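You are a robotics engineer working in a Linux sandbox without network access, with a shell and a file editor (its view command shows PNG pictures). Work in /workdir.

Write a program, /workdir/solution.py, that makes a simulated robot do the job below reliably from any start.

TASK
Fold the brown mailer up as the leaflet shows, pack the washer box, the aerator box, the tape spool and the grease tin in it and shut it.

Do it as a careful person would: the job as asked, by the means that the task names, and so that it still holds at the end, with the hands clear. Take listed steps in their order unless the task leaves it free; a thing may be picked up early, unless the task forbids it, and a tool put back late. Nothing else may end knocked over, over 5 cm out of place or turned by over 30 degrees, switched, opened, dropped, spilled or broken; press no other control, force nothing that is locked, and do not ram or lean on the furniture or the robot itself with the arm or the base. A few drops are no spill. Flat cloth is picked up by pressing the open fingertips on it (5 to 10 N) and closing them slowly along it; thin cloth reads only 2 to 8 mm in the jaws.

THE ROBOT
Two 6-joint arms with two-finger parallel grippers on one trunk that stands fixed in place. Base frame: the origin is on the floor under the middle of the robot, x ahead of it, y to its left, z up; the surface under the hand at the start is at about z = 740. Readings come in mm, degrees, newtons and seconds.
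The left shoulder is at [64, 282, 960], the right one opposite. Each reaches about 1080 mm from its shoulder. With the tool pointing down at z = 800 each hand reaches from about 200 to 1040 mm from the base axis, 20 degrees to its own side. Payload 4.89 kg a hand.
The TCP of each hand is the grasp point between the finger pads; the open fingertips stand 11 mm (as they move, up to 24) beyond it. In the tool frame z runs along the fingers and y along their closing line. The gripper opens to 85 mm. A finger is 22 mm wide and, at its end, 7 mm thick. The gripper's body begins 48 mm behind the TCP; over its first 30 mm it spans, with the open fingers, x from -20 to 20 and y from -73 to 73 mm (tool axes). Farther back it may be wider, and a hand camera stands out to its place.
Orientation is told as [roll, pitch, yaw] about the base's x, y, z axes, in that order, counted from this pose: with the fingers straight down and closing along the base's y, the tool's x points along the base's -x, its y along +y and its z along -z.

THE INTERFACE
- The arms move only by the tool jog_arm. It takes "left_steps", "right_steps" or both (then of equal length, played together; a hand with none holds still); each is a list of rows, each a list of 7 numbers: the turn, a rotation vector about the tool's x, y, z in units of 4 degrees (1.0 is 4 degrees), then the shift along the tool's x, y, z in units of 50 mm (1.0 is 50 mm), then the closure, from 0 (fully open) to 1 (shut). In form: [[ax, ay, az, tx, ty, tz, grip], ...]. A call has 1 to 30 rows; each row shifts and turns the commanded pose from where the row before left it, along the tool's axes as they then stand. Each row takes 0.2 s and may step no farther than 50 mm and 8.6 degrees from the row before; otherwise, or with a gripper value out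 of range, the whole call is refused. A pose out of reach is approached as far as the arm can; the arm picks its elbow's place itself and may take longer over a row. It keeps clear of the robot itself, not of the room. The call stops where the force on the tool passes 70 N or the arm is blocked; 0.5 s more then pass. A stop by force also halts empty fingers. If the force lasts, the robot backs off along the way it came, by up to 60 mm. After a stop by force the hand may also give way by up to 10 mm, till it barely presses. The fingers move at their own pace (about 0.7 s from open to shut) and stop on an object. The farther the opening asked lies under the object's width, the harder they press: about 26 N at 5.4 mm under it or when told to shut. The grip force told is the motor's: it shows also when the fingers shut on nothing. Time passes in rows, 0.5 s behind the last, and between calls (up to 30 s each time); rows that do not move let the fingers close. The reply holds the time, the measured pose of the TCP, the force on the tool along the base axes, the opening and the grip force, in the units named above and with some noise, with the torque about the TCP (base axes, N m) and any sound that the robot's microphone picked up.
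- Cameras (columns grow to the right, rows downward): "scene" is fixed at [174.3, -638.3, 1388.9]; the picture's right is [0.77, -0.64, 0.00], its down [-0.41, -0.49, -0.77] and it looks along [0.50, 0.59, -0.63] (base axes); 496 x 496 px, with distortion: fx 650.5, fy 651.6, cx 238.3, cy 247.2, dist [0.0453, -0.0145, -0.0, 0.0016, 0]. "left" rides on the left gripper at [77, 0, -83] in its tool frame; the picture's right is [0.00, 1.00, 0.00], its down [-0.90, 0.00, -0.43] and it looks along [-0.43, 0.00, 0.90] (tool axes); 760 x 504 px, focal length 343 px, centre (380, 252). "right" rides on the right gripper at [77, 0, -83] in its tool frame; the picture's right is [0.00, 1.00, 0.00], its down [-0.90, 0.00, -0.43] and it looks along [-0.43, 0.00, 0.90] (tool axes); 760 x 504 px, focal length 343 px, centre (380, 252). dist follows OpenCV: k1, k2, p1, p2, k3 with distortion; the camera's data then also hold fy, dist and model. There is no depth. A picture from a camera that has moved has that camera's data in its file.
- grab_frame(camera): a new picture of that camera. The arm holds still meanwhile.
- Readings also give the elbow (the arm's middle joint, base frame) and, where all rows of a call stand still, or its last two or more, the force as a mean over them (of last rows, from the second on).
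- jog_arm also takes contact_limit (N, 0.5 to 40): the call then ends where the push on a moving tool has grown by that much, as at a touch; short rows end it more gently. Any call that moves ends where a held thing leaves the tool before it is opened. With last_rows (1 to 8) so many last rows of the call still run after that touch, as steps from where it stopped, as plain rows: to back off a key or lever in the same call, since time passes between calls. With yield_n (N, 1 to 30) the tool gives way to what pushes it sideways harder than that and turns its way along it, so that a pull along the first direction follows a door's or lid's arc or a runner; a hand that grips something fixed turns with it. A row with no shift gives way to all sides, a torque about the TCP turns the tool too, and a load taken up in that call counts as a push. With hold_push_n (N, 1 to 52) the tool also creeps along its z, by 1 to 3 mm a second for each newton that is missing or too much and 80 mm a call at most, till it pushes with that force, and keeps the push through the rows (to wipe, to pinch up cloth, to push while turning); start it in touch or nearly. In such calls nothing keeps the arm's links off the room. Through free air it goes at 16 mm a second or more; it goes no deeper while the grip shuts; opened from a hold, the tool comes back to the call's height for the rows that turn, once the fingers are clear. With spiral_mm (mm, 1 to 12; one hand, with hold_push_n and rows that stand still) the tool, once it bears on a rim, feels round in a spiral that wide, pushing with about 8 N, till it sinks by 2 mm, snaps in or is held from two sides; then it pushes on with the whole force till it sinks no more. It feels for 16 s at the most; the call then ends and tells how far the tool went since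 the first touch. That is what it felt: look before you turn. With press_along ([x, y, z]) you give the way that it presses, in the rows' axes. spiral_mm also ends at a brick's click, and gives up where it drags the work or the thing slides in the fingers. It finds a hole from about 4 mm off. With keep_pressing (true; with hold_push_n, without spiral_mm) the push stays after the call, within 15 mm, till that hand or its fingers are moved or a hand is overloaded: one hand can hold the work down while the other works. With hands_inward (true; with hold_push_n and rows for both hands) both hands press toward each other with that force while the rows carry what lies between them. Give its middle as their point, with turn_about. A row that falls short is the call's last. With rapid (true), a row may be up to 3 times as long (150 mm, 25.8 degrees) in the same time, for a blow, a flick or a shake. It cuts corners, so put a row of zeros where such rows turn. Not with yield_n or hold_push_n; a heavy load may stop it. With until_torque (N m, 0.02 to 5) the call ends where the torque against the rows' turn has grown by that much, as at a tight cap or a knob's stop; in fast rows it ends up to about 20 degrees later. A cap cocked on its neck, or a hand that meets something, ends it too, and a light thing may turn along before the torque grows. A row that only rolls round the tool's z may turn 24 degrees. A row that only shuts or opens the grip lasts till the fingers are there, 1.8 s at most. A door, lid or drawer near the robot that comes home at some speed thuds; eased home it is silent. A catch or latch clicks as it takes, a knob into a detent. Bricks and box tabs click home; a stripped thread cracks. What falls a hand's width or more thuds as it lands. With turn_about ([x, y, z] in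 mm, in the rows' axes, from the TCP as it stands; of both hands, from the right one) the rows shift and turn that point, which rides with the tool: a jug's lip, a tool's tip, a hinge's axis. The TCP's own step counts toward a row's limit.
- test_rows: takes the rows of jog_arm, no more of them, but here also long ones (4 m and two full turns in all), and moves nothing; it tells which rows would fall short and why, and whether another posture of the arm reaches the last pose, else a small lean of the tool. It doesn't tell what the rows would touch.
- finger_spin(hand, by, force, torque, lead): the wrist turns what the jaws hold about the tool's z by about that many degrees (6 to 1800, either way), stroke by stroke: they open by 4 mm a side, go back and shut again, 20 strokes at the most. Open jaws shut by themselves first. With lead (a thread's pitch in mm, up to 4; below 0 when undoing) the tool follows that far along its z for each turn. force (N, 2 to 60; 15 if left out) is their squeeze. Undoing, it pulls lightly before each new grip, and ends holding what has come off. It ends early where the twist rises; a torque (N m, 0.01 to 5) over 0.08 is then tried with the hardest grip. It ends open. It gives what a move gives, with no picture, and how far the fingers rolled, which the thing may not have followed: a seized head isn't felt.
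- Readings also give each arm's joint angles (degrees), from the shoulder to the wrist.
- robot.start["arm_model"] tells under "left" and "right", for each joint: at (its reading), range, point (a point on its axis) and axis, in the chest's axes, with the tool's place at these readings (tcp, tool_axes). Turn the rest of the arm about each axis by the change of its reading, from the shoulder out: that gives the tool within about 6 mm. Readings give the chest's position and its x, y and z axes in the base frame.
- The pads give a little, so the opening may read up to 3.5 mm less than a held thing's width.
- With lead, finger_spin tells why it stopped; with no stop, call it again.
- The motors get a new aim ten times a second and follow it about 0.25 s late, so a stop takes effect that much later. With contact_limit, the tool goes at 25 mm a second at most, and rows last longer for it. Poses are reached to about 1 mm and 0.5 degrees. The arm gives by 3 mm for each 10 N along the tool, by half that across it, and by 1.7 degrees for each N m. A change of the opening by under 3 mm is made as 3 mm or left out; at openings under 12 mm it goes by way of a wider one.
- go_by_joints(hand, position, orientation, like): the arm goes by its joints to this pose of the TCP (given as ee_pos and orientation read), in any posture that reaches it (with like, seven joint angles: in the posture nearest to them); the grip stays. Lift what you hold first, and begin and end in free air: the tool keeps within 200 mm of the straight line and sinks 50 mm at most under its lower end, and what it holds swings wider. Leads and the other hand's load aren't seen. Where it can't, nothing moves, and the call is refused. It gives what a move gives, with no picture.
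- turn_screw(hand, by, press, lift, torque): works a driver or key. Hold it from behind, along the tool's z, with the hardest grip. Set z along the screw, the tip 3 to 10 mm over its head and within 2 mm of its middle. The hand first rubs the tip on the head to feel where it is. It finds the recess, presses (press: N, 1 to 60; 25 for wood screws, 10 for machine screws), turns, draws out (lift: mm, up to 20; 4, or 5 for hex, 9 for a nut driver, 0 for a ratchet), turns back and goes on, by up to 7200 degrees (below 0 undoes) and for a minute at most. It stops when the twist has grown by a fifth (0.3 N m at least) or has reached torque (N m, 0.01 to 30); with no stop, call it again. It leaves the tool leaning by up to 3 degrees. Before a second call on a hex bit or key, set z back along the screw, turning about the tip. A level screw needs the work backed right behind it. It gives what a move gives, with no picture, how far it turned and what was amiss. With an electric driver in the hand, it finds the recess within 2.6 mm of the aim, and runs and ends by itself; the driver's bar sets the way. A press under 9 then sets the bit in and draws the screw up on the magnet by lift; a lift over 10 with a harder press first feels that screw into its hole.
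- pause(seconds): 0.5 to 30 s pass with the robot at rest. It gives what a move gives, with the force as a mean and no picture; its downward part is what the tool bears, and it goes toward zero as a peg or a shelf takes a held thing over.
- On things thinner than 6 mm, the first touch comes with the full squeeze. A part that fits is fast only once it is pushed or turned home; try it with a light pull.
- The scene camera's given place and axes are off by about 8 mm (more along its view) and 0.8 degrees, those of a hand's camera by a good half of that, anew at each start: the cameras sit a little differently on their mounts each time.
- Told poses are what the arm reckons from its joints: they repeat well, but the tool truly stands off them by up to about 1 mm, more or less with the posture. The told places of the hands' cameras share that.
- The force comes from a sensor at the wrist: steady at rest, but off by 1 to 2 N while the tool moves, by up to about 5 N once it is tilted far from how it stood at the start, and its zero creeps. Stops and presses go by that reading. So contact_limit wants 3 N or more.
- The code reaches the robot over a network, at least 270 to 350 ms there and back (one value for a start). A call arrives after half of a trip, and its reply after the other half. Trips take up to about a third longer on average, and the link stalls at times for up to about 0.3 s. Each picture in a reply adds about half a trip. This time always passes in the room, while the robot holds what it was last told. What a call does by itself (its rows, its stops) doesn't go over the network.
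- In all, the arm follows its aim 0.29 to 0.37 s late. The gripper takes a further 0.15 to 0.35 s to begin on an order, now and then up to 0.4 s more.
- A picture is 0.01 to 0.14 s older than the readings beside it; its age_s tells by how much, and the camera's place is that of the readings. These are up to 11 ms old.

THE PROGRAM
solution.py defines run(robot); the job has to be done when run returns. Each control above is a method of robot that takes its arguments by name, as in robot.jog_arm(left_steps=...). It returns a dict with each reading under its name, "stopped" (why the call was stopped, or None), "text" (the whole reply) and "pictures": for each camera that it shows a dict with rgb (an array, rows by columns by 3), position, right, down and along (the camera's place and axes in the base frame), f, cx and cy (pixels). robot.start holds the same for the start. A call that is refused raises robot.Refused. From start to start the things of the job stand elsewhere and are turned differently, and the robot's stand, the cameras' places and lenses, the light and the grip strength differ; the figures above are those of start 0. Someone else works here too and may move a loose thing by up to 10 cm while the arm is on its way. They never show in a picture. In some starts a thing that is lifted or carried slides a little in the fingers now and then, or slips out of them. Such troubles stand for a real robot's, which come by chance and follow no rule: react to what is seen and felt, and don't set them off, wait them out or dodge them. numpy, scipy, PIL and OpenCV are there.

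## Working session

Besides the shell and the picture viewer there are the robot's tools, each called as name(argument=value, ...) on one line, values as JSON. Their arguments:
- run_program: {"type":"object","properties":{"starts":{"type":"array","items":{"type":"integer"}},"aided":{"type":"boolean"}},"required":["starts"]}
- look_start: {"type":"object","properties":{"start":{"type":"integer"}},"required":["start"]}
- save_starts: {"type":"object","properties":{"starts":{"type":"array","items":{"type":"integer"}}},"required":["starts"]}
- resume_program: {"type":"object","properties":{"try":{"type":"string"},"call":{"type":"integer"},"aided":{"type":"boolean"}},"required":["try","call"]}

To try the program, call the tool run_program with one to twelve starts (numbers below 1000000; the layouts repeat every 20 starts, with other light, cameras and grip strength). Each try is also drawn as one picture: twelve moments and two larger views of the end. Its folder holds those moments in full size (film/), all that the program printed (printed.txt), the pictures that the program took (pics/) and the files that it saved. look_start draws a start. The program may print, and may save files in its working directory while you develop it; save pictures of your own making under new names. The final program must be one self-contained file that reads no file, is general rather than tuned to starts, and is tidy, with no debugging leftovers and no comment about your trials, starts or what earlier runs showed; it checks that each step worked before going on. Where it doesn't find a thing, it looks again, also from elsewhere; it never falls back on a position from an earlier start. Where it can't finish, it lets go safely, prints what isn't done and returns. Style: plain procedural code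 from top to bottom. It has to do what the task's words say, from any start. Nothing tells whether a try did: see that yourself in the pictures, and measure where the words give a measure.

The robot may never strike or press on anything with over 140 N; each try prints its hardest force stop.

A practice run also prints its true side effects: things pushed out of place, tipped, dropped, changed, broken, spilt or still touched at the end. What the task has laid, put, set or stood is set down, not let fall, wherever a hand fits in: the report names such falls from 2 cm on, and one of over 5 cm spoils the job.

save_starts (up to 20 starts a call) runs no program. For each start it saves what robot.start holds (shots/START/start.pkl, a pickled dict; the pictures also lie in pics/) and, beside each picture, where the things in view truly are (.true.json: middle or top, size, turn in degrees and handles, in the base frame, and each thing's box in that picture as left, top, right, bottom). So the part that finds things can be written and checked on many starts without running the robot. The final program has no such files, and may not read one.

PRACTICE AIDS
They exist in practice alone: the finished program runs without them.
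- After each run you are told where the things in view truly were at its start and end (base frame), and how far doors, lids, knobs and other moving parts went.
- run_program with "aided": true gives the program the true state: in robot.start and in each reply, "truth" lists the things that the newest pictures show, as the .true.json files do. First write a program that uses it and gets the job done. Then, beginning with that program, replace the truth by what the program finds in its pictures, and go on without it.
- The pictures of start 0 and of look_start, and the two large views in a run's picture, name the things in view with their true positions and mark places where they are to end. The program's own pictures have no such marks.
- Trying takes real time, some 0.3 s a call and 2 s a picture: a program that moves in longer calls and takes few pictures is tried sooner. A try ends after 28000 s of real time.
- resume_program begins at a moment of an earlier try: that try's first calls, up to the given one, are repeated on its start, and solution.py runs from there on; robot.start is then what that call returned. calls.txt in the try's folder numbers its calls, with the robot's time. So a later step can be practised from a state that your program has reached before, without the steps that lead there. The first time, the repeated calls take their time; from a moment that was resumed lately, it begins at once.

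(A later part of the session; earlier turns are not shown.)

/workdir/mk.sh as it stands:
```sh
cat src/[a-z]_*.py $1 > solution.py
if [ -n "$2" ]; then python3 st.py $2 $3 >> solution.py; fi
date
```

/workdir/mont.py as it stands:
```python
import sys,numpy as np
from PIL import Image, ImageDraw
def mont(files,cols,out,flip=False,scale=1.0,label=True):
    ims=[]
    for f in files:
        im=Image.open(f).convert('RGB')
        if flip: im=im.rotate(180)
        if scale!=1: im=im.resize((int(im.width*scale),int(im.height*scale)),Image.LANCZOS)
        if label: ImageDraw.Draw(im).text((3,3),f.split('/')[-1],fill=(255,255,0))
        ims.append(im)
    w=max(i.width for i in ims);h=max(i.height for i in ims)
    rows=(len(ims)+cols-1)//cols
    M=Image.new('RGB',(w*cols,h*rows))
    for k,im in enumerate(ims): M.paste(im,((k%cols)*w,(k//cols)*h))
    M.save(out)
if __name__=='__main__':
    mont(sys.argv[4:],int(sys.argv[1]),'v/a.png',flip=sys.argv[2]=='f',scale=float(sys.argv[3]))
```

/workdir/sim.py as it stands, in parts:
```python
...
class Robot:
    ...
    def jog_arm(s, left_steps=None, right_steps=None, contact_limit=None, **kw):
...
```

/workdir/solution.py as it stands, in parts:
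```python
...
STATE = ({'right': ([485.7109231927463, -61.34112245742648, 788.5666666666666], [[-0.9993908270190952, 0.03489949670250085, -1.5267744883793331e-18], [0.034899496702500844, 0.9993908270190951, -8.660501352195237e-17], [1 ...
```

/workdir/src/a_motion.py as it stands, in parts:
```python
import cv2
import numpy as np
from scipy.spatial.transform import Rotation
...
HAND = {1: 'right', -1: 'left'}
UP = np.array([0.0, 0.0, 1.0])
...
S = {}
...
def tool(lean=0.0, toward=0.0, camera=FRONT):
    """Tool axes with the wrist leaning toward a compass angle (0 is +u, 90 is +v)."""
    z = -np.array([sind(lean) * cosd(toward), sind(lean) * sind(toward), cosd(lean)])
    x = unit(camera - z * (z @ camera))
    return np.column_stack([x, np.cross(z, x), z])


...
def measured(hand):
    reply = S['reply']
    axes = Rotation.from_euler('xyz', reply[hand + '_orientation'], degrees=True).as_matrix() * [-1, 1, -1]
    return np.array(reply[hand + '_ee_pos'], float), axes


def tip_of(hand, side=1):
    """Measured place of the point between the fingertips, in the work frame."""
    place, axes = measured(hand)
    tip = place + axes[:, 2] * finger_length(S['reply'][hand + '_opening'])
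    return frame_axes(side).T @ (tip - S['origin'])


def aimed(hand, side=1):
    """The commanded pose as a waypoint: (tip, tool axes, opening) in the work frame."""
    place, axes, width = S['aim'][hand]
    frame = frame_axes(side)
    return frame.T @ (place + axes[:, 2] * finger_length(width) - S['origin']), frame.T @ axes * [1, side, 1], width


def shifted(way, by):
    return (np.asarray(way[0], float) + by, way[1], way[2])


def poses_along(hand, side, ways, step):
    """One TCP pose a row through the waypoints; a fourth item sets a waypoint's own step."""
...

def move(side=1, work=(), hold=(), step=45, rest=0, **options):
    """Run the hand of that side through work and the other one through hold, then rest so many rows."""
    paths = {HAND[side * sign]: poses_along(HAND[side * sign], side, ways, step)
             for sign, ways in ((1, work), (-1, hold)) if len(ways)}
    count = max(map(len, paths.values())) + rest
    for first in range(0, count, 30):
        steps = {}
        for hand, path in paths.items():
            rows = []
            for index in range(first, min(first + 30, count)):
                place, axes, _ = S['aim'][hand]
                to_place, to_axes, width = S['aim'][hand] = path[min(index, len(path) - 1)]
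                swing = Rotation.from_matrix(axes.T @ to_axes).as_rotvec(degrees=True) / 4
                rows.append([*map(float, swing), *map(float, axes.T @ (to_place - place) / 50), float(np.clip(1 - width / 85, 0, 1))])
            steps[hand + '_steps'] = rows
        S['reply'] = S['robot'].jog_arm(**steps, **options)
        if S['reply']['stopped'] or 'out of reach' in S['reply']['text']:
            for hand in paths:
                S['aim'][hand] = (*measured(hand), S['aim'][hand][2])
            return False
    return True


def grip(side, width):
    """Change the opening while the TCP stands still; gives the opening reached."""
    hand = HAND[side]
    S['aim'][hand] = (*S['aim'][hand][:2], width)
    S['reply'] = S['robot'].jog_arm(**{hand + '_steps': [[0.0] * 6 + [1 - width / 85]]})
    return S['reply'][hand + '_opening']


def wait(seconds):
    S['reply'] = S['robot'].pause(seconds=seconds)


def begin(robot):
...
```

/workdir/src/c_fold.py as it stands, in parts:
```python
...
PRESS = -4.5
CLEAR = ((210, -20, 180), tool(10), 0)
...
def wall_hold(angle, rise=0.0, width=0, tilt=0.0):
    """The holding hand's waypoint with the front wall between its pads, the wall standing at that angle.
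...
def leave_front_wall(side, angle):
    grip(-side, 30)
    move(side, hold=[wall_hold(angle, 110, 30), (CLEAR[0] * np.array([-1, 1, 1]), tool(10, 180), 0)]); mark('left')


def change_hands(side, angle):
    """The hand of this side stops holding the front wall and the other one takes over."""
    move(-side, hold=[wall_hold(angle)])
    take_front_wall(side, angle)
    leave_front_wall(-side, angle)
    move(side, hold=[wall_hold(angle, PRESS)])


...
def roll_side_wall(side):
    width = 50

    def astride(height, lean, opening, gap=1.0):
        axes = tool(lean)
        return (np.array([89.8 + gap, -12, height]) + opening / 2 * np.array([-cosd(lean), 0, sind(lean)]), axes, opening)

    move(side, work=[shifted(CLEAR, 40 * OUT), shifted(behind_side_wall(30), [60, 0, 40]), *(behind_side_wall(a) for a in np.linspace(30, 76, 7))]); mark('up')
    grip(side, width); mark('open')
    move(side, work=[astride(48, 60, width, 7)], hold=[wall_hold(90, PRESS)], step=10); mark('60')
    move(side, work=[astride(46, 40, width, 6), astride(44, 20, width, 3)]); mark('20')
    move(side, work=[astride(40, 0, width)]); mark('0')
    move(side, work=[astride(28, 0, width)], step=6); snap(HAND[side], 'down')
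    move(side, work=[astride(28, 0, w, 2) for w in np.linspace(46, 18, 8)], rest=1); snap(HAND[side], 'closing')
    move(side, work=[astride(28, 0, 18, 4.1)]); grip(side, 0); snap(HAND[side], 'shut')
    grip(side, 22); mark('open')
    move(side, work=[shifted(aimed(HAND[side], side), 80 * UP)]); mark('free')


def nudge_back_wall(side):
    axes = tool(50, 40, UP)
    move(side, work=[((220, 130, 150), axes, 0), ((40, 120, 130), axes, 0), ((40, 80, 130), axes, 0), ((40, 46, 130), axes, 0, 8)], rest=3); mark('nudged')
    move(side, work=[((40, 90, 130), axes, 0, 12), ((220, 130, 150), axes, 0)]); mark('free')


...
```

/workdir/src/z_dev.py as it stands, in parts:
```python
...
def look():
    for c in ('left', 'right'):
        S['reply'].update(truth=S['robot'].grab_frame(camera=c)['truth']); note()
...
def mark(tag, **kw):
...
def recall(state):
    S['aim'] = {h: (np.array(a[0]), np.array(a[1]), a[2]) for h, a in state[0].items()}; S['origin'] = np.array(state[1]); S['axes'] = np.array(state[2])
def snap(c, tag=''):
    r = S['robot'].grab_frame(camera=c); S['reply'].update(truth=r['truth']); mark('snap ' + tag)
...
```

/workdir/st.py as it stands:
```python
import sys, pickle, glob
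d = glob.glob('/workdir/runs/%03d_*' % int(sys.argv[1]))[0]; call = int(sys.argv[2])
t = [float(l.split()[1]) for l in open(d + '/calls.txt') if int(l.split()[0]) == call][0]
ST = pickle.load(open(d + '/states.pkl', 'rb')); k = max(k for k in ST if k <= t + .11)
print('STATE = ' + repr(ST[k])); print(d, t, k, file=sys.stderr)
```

View /workdir/v/a.png

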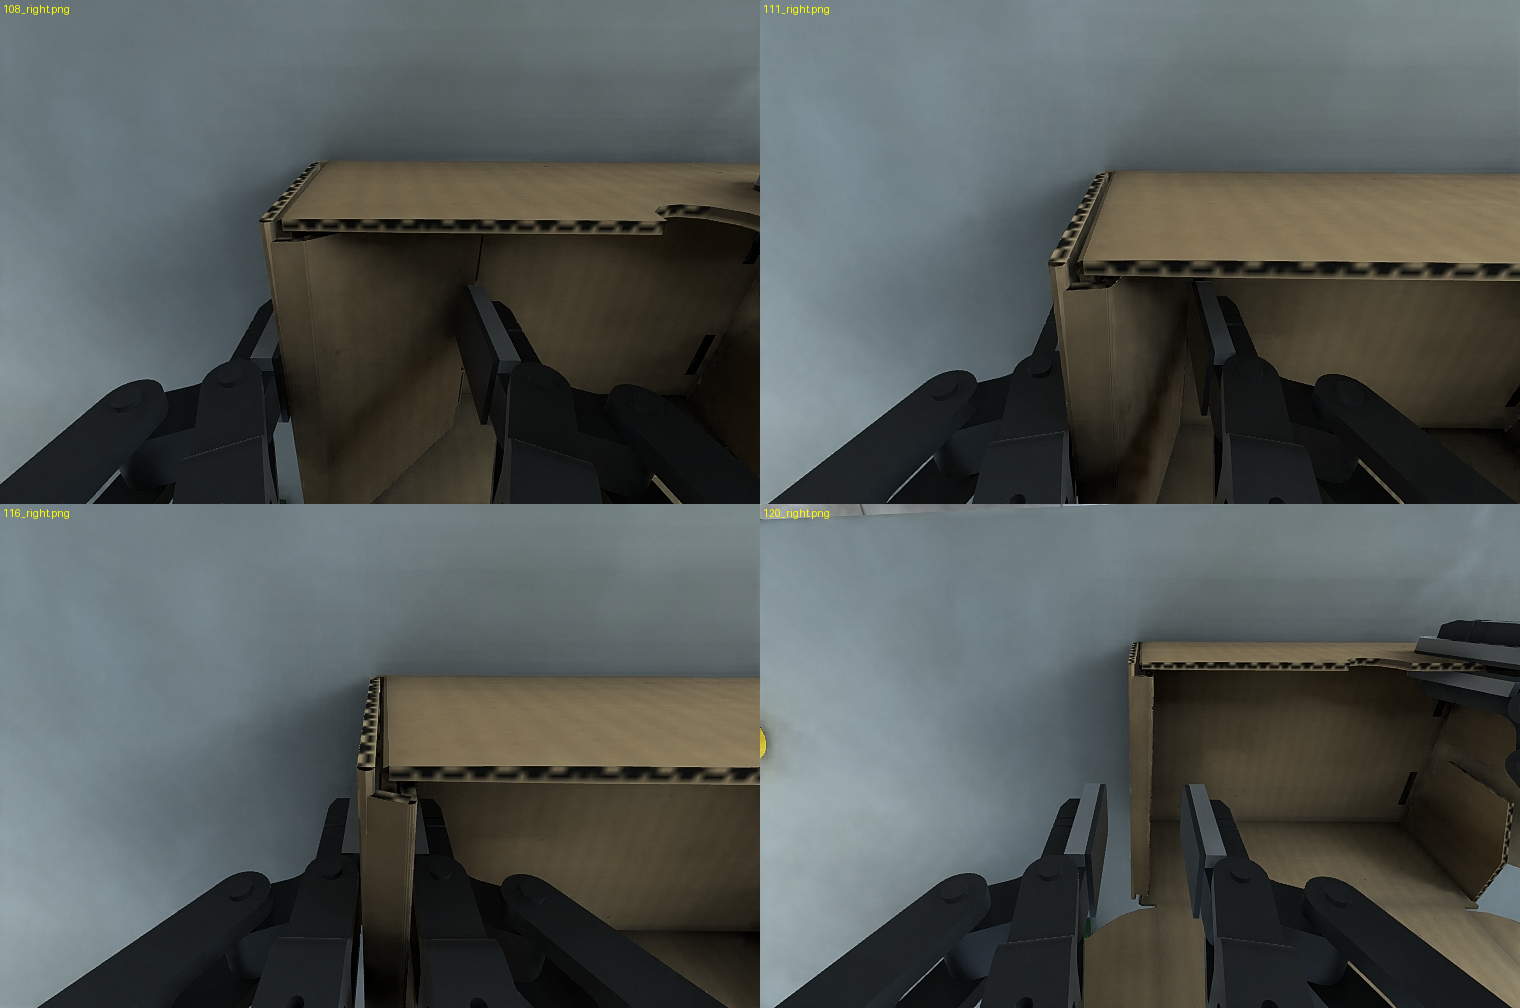

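```bash
cd /workdir; python3 - <<'EOF'
import re
p='src/a_motion.py'; s=open(p).read()
a=s.index('def move('); b=s.index('def grip(')
s=s[:a]+'''def move(side=1, work=(), hold=(), step=45, rest=0, **options):
    """Run the hand of that side through work and the other one through hold, then rest so many rows.

    Gives False if a touch, a force or the reach ended the move early.
    """
    paths = {HAND[side * sign]: poses_along(HAND[side * sign], side, ways, step)
             for sign, ways in ((1, work), (-1, hold)) if len(ways)}
    first, count = 0, max(map(len, paths.values())) + rest
    while first < count:
        steps = {}
        for hand, path in paths.items():
            rows = []
            for index in range(first, min(first + 30, count)):
                place, axes, _ = S['aim'][hand]
                to_place, to_axes, width = S['aim'][hand] = path[min(index, len(path) - 1)]
                swing = Rotation.from_matrix(axes.T @ to_axes).as_rotvec(degrees=True) / 4
                rows.append([*map(float, swing), *map(float, axes.T @ (to_place - place) / 50), float(np.clip(1 - width / 85, 0, 1))])
            steps[hand + '_steps'] = rows
        reply = S['reply'] = S['robot'].jog_arm(**steps, **options)
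        stop = reply['stopped'] or ''
        if not stop and 'out of reach' not in reply['text']:
            first += 30
            continue
        wanted = dict(S['aim'])
        for hand in HAND.values() if stop else paths:
            S['aim'][hand] = (*measured(hand), S['aim'][hand][2])
        if 'left the tool' not in stop:
            return False
        first = min(count - 1, first + max(0, int(re.search(r'row (\\d+)', stop).group(1)) - 2))
        for hand in wanted:
            paths.setdefault(hand, [wanted[hand]])
    return True


'''+s[b:]
s=s.replace('import cv2\n','import re\n\nimport cv2\n')
open(p,'w').write(s)
p='src/c_fold.py'; s=open(p).read()
a=s.index("    move(side, work=[astride(28, 0, width)], step=6)"); b=s.index('def nudge_back_wall')
s=s[:a]+'''    move(side, work=[astride(28, 0, width)], step=6); mark('down')
    move(side, work=[astride(28, 0, w, 2) for w in np.linspace(46, 30, 4)], rest=1); mark('closing')
    move(side, work=[astride(7, 0, 30, 2)], step=5); mark('deep')
    move(side, work=[astride(7, 0, 22, 3), astride(7, 0, 18, 4.1)], rest=3); mark('18')
    thick = grip(side, 0); mark('shut %.1f' % thick)
    grip(side, 26); mark('open')
    move(side, work=[shifted(aimed(HAND[side], side), 75 * UP)]); mark('free')
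    press_side_wall(side)


def press_side_wall(side):
    move(side, work=[((82, -5, 82), tool(), 0)], rest=3)
    move(side, work=[((82, -5, 57), tool(), 0)], step=4, rest=2); mark('pressed %.1f' % tip_of(HAND[side], side)[2])
    move(side, work=[((82, -5, 100), tool(), 0)]); mark('free')


'''+s[b:]
open(p,'w').write(s)
EOF
cat > r3.py <<'EOF'
def main():
    recall(STATE); look(); side = 1
    S['aim']['left'] = (*measured('left'), 0)
    move(1, hold=[wall_hold(90, PRESS)]); mark('hold')
    press_side_wall(1); print(S['reply']['text']); snap('right')
    change_hands(-1, 90); snap('left')
    roll_side_wall(-1); snap('left')
    leave_front_wall(-1, 90); 
    move(-1, work=[CLEAR]); snap('left'); snap('scene')
EOF
sh mk.sh r3.py 24 89
```

```text
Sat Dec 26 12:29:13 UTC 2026/workdir/runs/024_start14 249.5 249.2
```

resume_program(try="024_start14", call=89, aided=true)

```text
start 14: the program ran to its end; ended at 314 s after 35 calls; force stops 0; side effects: none; picture: runs/025_start14/film.png
truly, at the start (base frame, mm): brown mailer middle [521.0, 36.0, 741.0], turned -84.0 degrees; washer box middle [528.0, 307.0, 749.0], turned -152.0 degrees; brown mailer inside top [525.0, 37.0, 743.0], turned -84.0 degrees; aerator box middle [674.0, -140.0, 749.0], turned -18.0 degrees; tape spool middle [753.0, 242.0, 748.0], turned -133.0 degrees; grease tin middle [483.0, -329.0, 748.0], turned -41.0 degrees; brown mailer right inner wall middle [541.0, -152.0, 741.0], turned to 0.0 degrees (shut 90.0, open 0.0); brown mailer right wall top middle [537.0, -118.0, 741.0], turned to 0.0 degrees (shut 90.0, open 0.0); brown mailer right outer wall middle [534.0, -83.0, 741.0], turned to -0.0 degrees (shut 90.0, open 0.0); brown mailer right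 front ear middle [446.0, -82.0, 741.0], turned to -0.0 degrees (shut 90.0, open 0.0); brown mailer right back ear middle [619.0, -64.0, 741.0], turned to 0.0 degrees (shut 90.0, open 0.0); brown mailer right lid wing middle [705.0, -45.0, 741.0], turned to 0.0 degrees (shut 90.0, open 0.0); brown mailer front wall middle [433.0, 27.0, 741.0], turned to 0.0 degrees (shut 90.0, open 0.0); brown mailer left lid wing middle [683.0, 155.0, 741.0], turned to 0.0 degrees (shut 90.0, open 0.0); brown mailer left inner wall middle [500.0, 224.0, 741.0], turned to 0.0 degrees (shut 90.0, open 0.0); brown mailer back wall middle [608.0, 46.0, 741.0], turned to -0.0 degrees (shut 90.0, open 0.0)
truly, at the end (base frame, mm): brown mailer middle [500.0, 4.0, 741.0], turned -92.0 degrees; washer box middle [528.0, 307.0, 749.0], turned -152.0 degrees; brown mailer inside top [504.0, 4.0, 743.0], turned -92.0 degrees; aerator box middle [673.0, -146.0, 749.0], turned -5.0 degrees; grease tin middle [483.0, -329.0, 748.0], turned -41.0 degrees; brown mailer right lid wing middle [553.0, -98.0, 860.0], turned to 0.0 degrees (shut 90.0, open 0.0); brown mailer left lid wing middle [561.0, 102.0, 860.0], turned to -0.1 degrees (shut 90.0, open 0.0); brown mailer right wall top middle [497.0, -81.0, 804.0], turned to 93.1 degrees (shut 90.0, open 0.0); brown mailer left wall top middle [504.0, 89.0, 804.0], turned to 90.6 degrees (shut 90.0, open 0.0); brown mailer right outer wall middle [497.0, -84.0, 773.0], turned to 89.6 degrees (shut 90.0, open 0.0); brown mailer left outer wall middle [504.0, 93.0, 773.0], turned to 89.6 degrees (shut 90.0, open 0.0); brown mailer right inner wall middle [497.0, -77.0, 773.0], turned to 86.3 degrees (shut 90.0, open 0.0); brown mailer left inner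 wall middle [503.0, 85.0, 773.0], turned to 88.8 degrees (shut 90.0, open 0.0); brown mailer right back ear middle [529.0, -82.0, 772.0], turned to 89.5 degrees (shut 90.0, open 0.0); brown mailer left back ear middle [535.0, 88.0, 772.0], turned to 89.5 degrees (shut 90.0, open 0.0); brown mailer tuck flap middle [555.0, 2.0, 942.0], turned to 1.0 degrees (shut 90.0, open 0.0)
truly, parts that move: brown mailer right inner wall turns from 90 (shut) to 0 (open) degrees: 0 at the start, 0 to 110.1 on the way, 86.3 at the end; brown mailer right wall top turns from 90 (shut) to 0 (open) degrees: 0 at the start, 0 to 98.3 on the way, 93.1 at the end; brown mailer right outer wall turns from 90 (shut) to 0 (open) degrees: -0 at the start, -0 to 90.3 on the way, 89.6 at the end; brown mailer right front ear turns from 90 (shut) to 0 (open) degrees: -0 at the start, -0 to 89.8 on the way, 89.5 at the end; brown mailer right back ear turns from 90 (shut) to 0 (open) degrees: 0 at the start, 0 to 89.6 on the way, 89.5 at the end; brown mailer right lid wing turns from 90 (shut) to 0 (open) degrees: 0 at the start, 0 to 0 on the way, 0 at the end; brown mailer front wall turns from 90 (shut) to 0 (open) degrees: 0 at the start, 0 to 90 on the way, 90 at the end; brown mailer left lid wing turns from 90 (shut) to 0 (open) degrees: 0 at the start, -0.1 to 0 on the way, -0.1 at the end
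251.8 hold     lF[1 1 7]e4 FW=89 LBE=85 LFE=85 LOW=44 L=2 RBE=90 RFE=90 RIW=102 ROW=90 RWT=78 | 1 1 y0.0 t0
256.4 pressed 64.7 lF[1 2 7]e4 rF[0 -4 20]e8 RIW=86 RWT=94 | 1 1 y0.0 t0 NOTE heard: click, click
257.5 free     lF[1 2 7]e4  | 1 1 y0.0 t0
time: 257.5
left_ee_pos: [445.7, 49.3, 799.8]
left_orientation: [0.4, -18.2, -92.3]
left_ft_force: [1.5, -0.6, 7.4]
left_ft_torque: [0.02, 0.04, -0.04]
left_opening: 2.9
left_finger_force: 20.8
left_joint angles: [21.3, 22.6, 0.0, 125.9, 155.0, 72.9, -69.9]
left_elbow: [209.9, 354.0, 1352.0]
right_ee_pos: [492.0, -77.7, 863.2]
right_orientation: [0.0, 0.0, -2.2]
right_ft_force: [0.8, -0.8, 0.2]
right_ft_torque: [0.1, 0.11, -0.01]
right_opening: 0.0
right_finger_force: 19.2
right_joint angles: [24.3, 19.0, 0.0, 111.9, 130.9, 90.0, 26.5]
right_elbow: [183.1, -356.9, 1362.0]
right joints allow a turn about the tool's z of: [140.0, -200.0]
chest position: [-0.3, 0.1, 960.1]
chest axes: [[1.0, 0.0, 0.0002], [0.0, 1.0, 0.0], [-0.0002, 0.0, 1.0]]
257.5 snap     lF[1 2 7]e4  | 1 1 y0.0 t0
263.8 astride  lF[-0 1 -2]e1 BW=88 | 0 0 y0.0 t0
265.6 pinched  lF[0 1 -2]e1  | 0 0 y0.0 t0
271.2 left      | 1 0 y0.0 t0
272.3 snap     rF[1 -1 8]e3  | 1 0 y0.0 t0
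276.8 up       lF[-0 2 -4]e1 rF[1 -1 8]e3 LFE=89 LIW=2 LOW=76 LWT=2 | 1 0 y0.0 t0
278.5 open     lF[-0 2 -4]e1 rF[1 -0 8]e3 LOW=84 | 1 0 y0.0 t0
280.3 60       lF[-2 3 -2]e1 rF[1 -0 8]e3 LBE=90 LIW=12 LOW=90 LWT=20 | 1 0 y0.0 t0
282.5 20       rF[0 0 8]e3 LIW=9 LWT=86 | 1 0 y0.0 t0
284.1 0        rF[-0 -0 8]e3 LIW=20 LWT=99 | 1 0 y0.0 t0
285.4 down     rF[1 0 7]e3 LIW=32 | 1 0 y0.0 t0
288.1 closing  rF[0 0 8]e3 LIW=52 | 0 0 y0.0 t0
290.8 deep     lF[4 2 2]e2 rF[-2 0 8]e3 LIW=62 | 0 0 y0.0 t0
293.4 18       lF[10 -1 4]e4 rF[-7 -0 7]e4 LIW=91 LWT=79 | -2 -0 y0.0 t0
295.3 shut 9.3 lF[0 -0 5]e2 rF[-3 -0 7]e3 LIW=109 LWT=72 | -1 -0 y0.0 t0
297.3 open     rF[-2 -0 7]e3 LIW=100 LWT=79 | -1 -0 y0.0 t0
298.7 free     rF[-1 1 7]e3  | 0 0 y0.0 t0
303.3 pressed 65.4 lF[-1 -5 18]e8 rF[-2 1 7]e3 LIW=89 LWT=92 | -0 1 y0.0 t0 NOTE heard: click, click
304.4 free     rF[-1 1 7]e3  | -0 1 y0.0 t0
304.4 snap     rF[-1 1 7]e3  | -0 1 y0.0 t0
310.7 left      | 0 0 y0.0 t0
312.5 snap      | 0 0 y0.0 t0
312.5 snap      | 0 0 y0.0 t0
```

```bash
cd /workdir; ls runs/025_start14/pics; python3 mont.py 2 n 1.0 $(ls runs/025_start14/pics/*.png | tail -3) runs/003_start12/pics/018_left.png; tail -4 runs/025_start14/calls.txt
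```

```text
122_right.json
122_right.png
123_left.json
123_left.png
124_right.json
124_right.png
130_right.json
130_right.png
138_left.json
138_left.png
156_left.json
156_left.png
160_left.json
160_left.png
161_scene.json
161_scene.png
121 310.7 s jog_arm
122 312.5 s jog_arm
123 312.8 s grab_frame
124 313.3 s grab_frame
```

View /workdir/v/a.png

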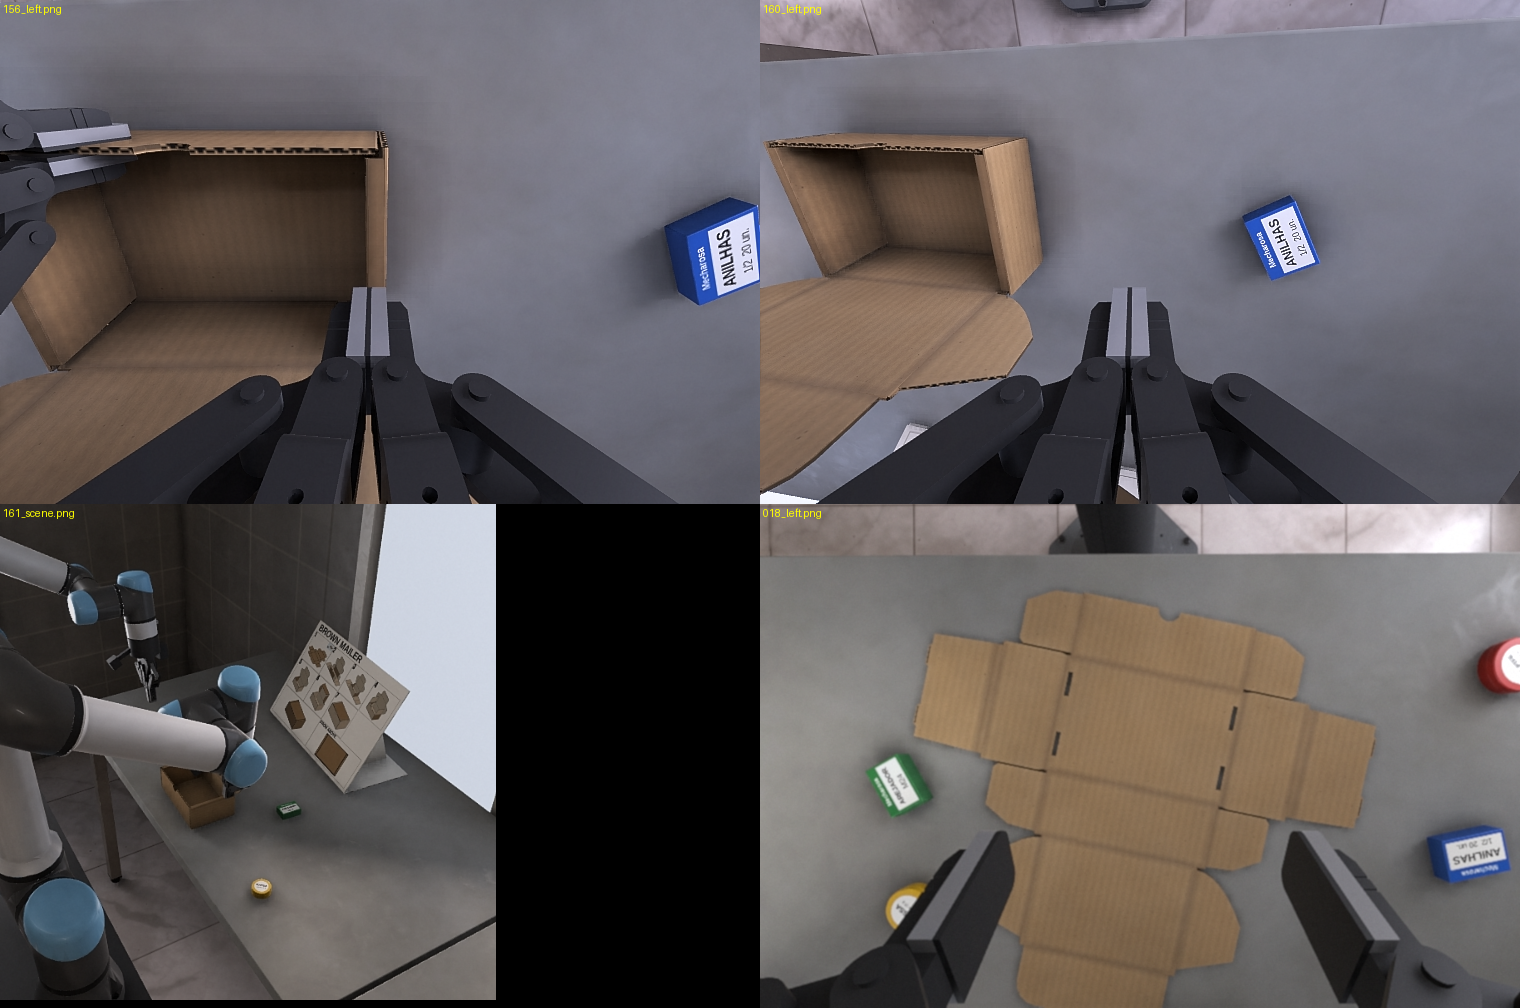

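```bash
cd /workdir; ls runs/003_start12/pics/*.png; ls v | head -80; python3 mont.py 4 n 0.5 $(ls runs/003_start12/pics/*.png)
```

```text
runs/003_start12/pics/000_left.png
runs/003_start12/pics/000_right.png
runs/003_start12/pics/000_scene.png
runs/003_start12/pics/002_scene.png
runs/003_start12/pics/004_left.png
runs/003_start12/pics/006_left.png
runs/003_start12/pics/009_left.png
runs/003_start12/pics/011_left.png
runs/003_start12/pics/013_left.png
runs/003_start12/pics/016_left.png
runs/003_start12/pics/018_left.png
runs/003_start12/pics/021_left.png
runs/003_start12/pics/023_left.png
runs/003_start12/pics/026_left.png
runs/003_start12/pics/028_left.png
runs/003_start12/pics/030_left.png
runs/003_start12/pics/033_left.png
runs/003_start12/pics/035_left.png
runs/003_start12/pics/038_left.png
runs/003_start12/pics/039_scene.png
a.png
b.png
bw.pkl
c.pkl
e2.pkl
e4.pkl
fw.pkl
log.txt
rows.pkl
s1.pkl
s2.pkl
scenes.png
```

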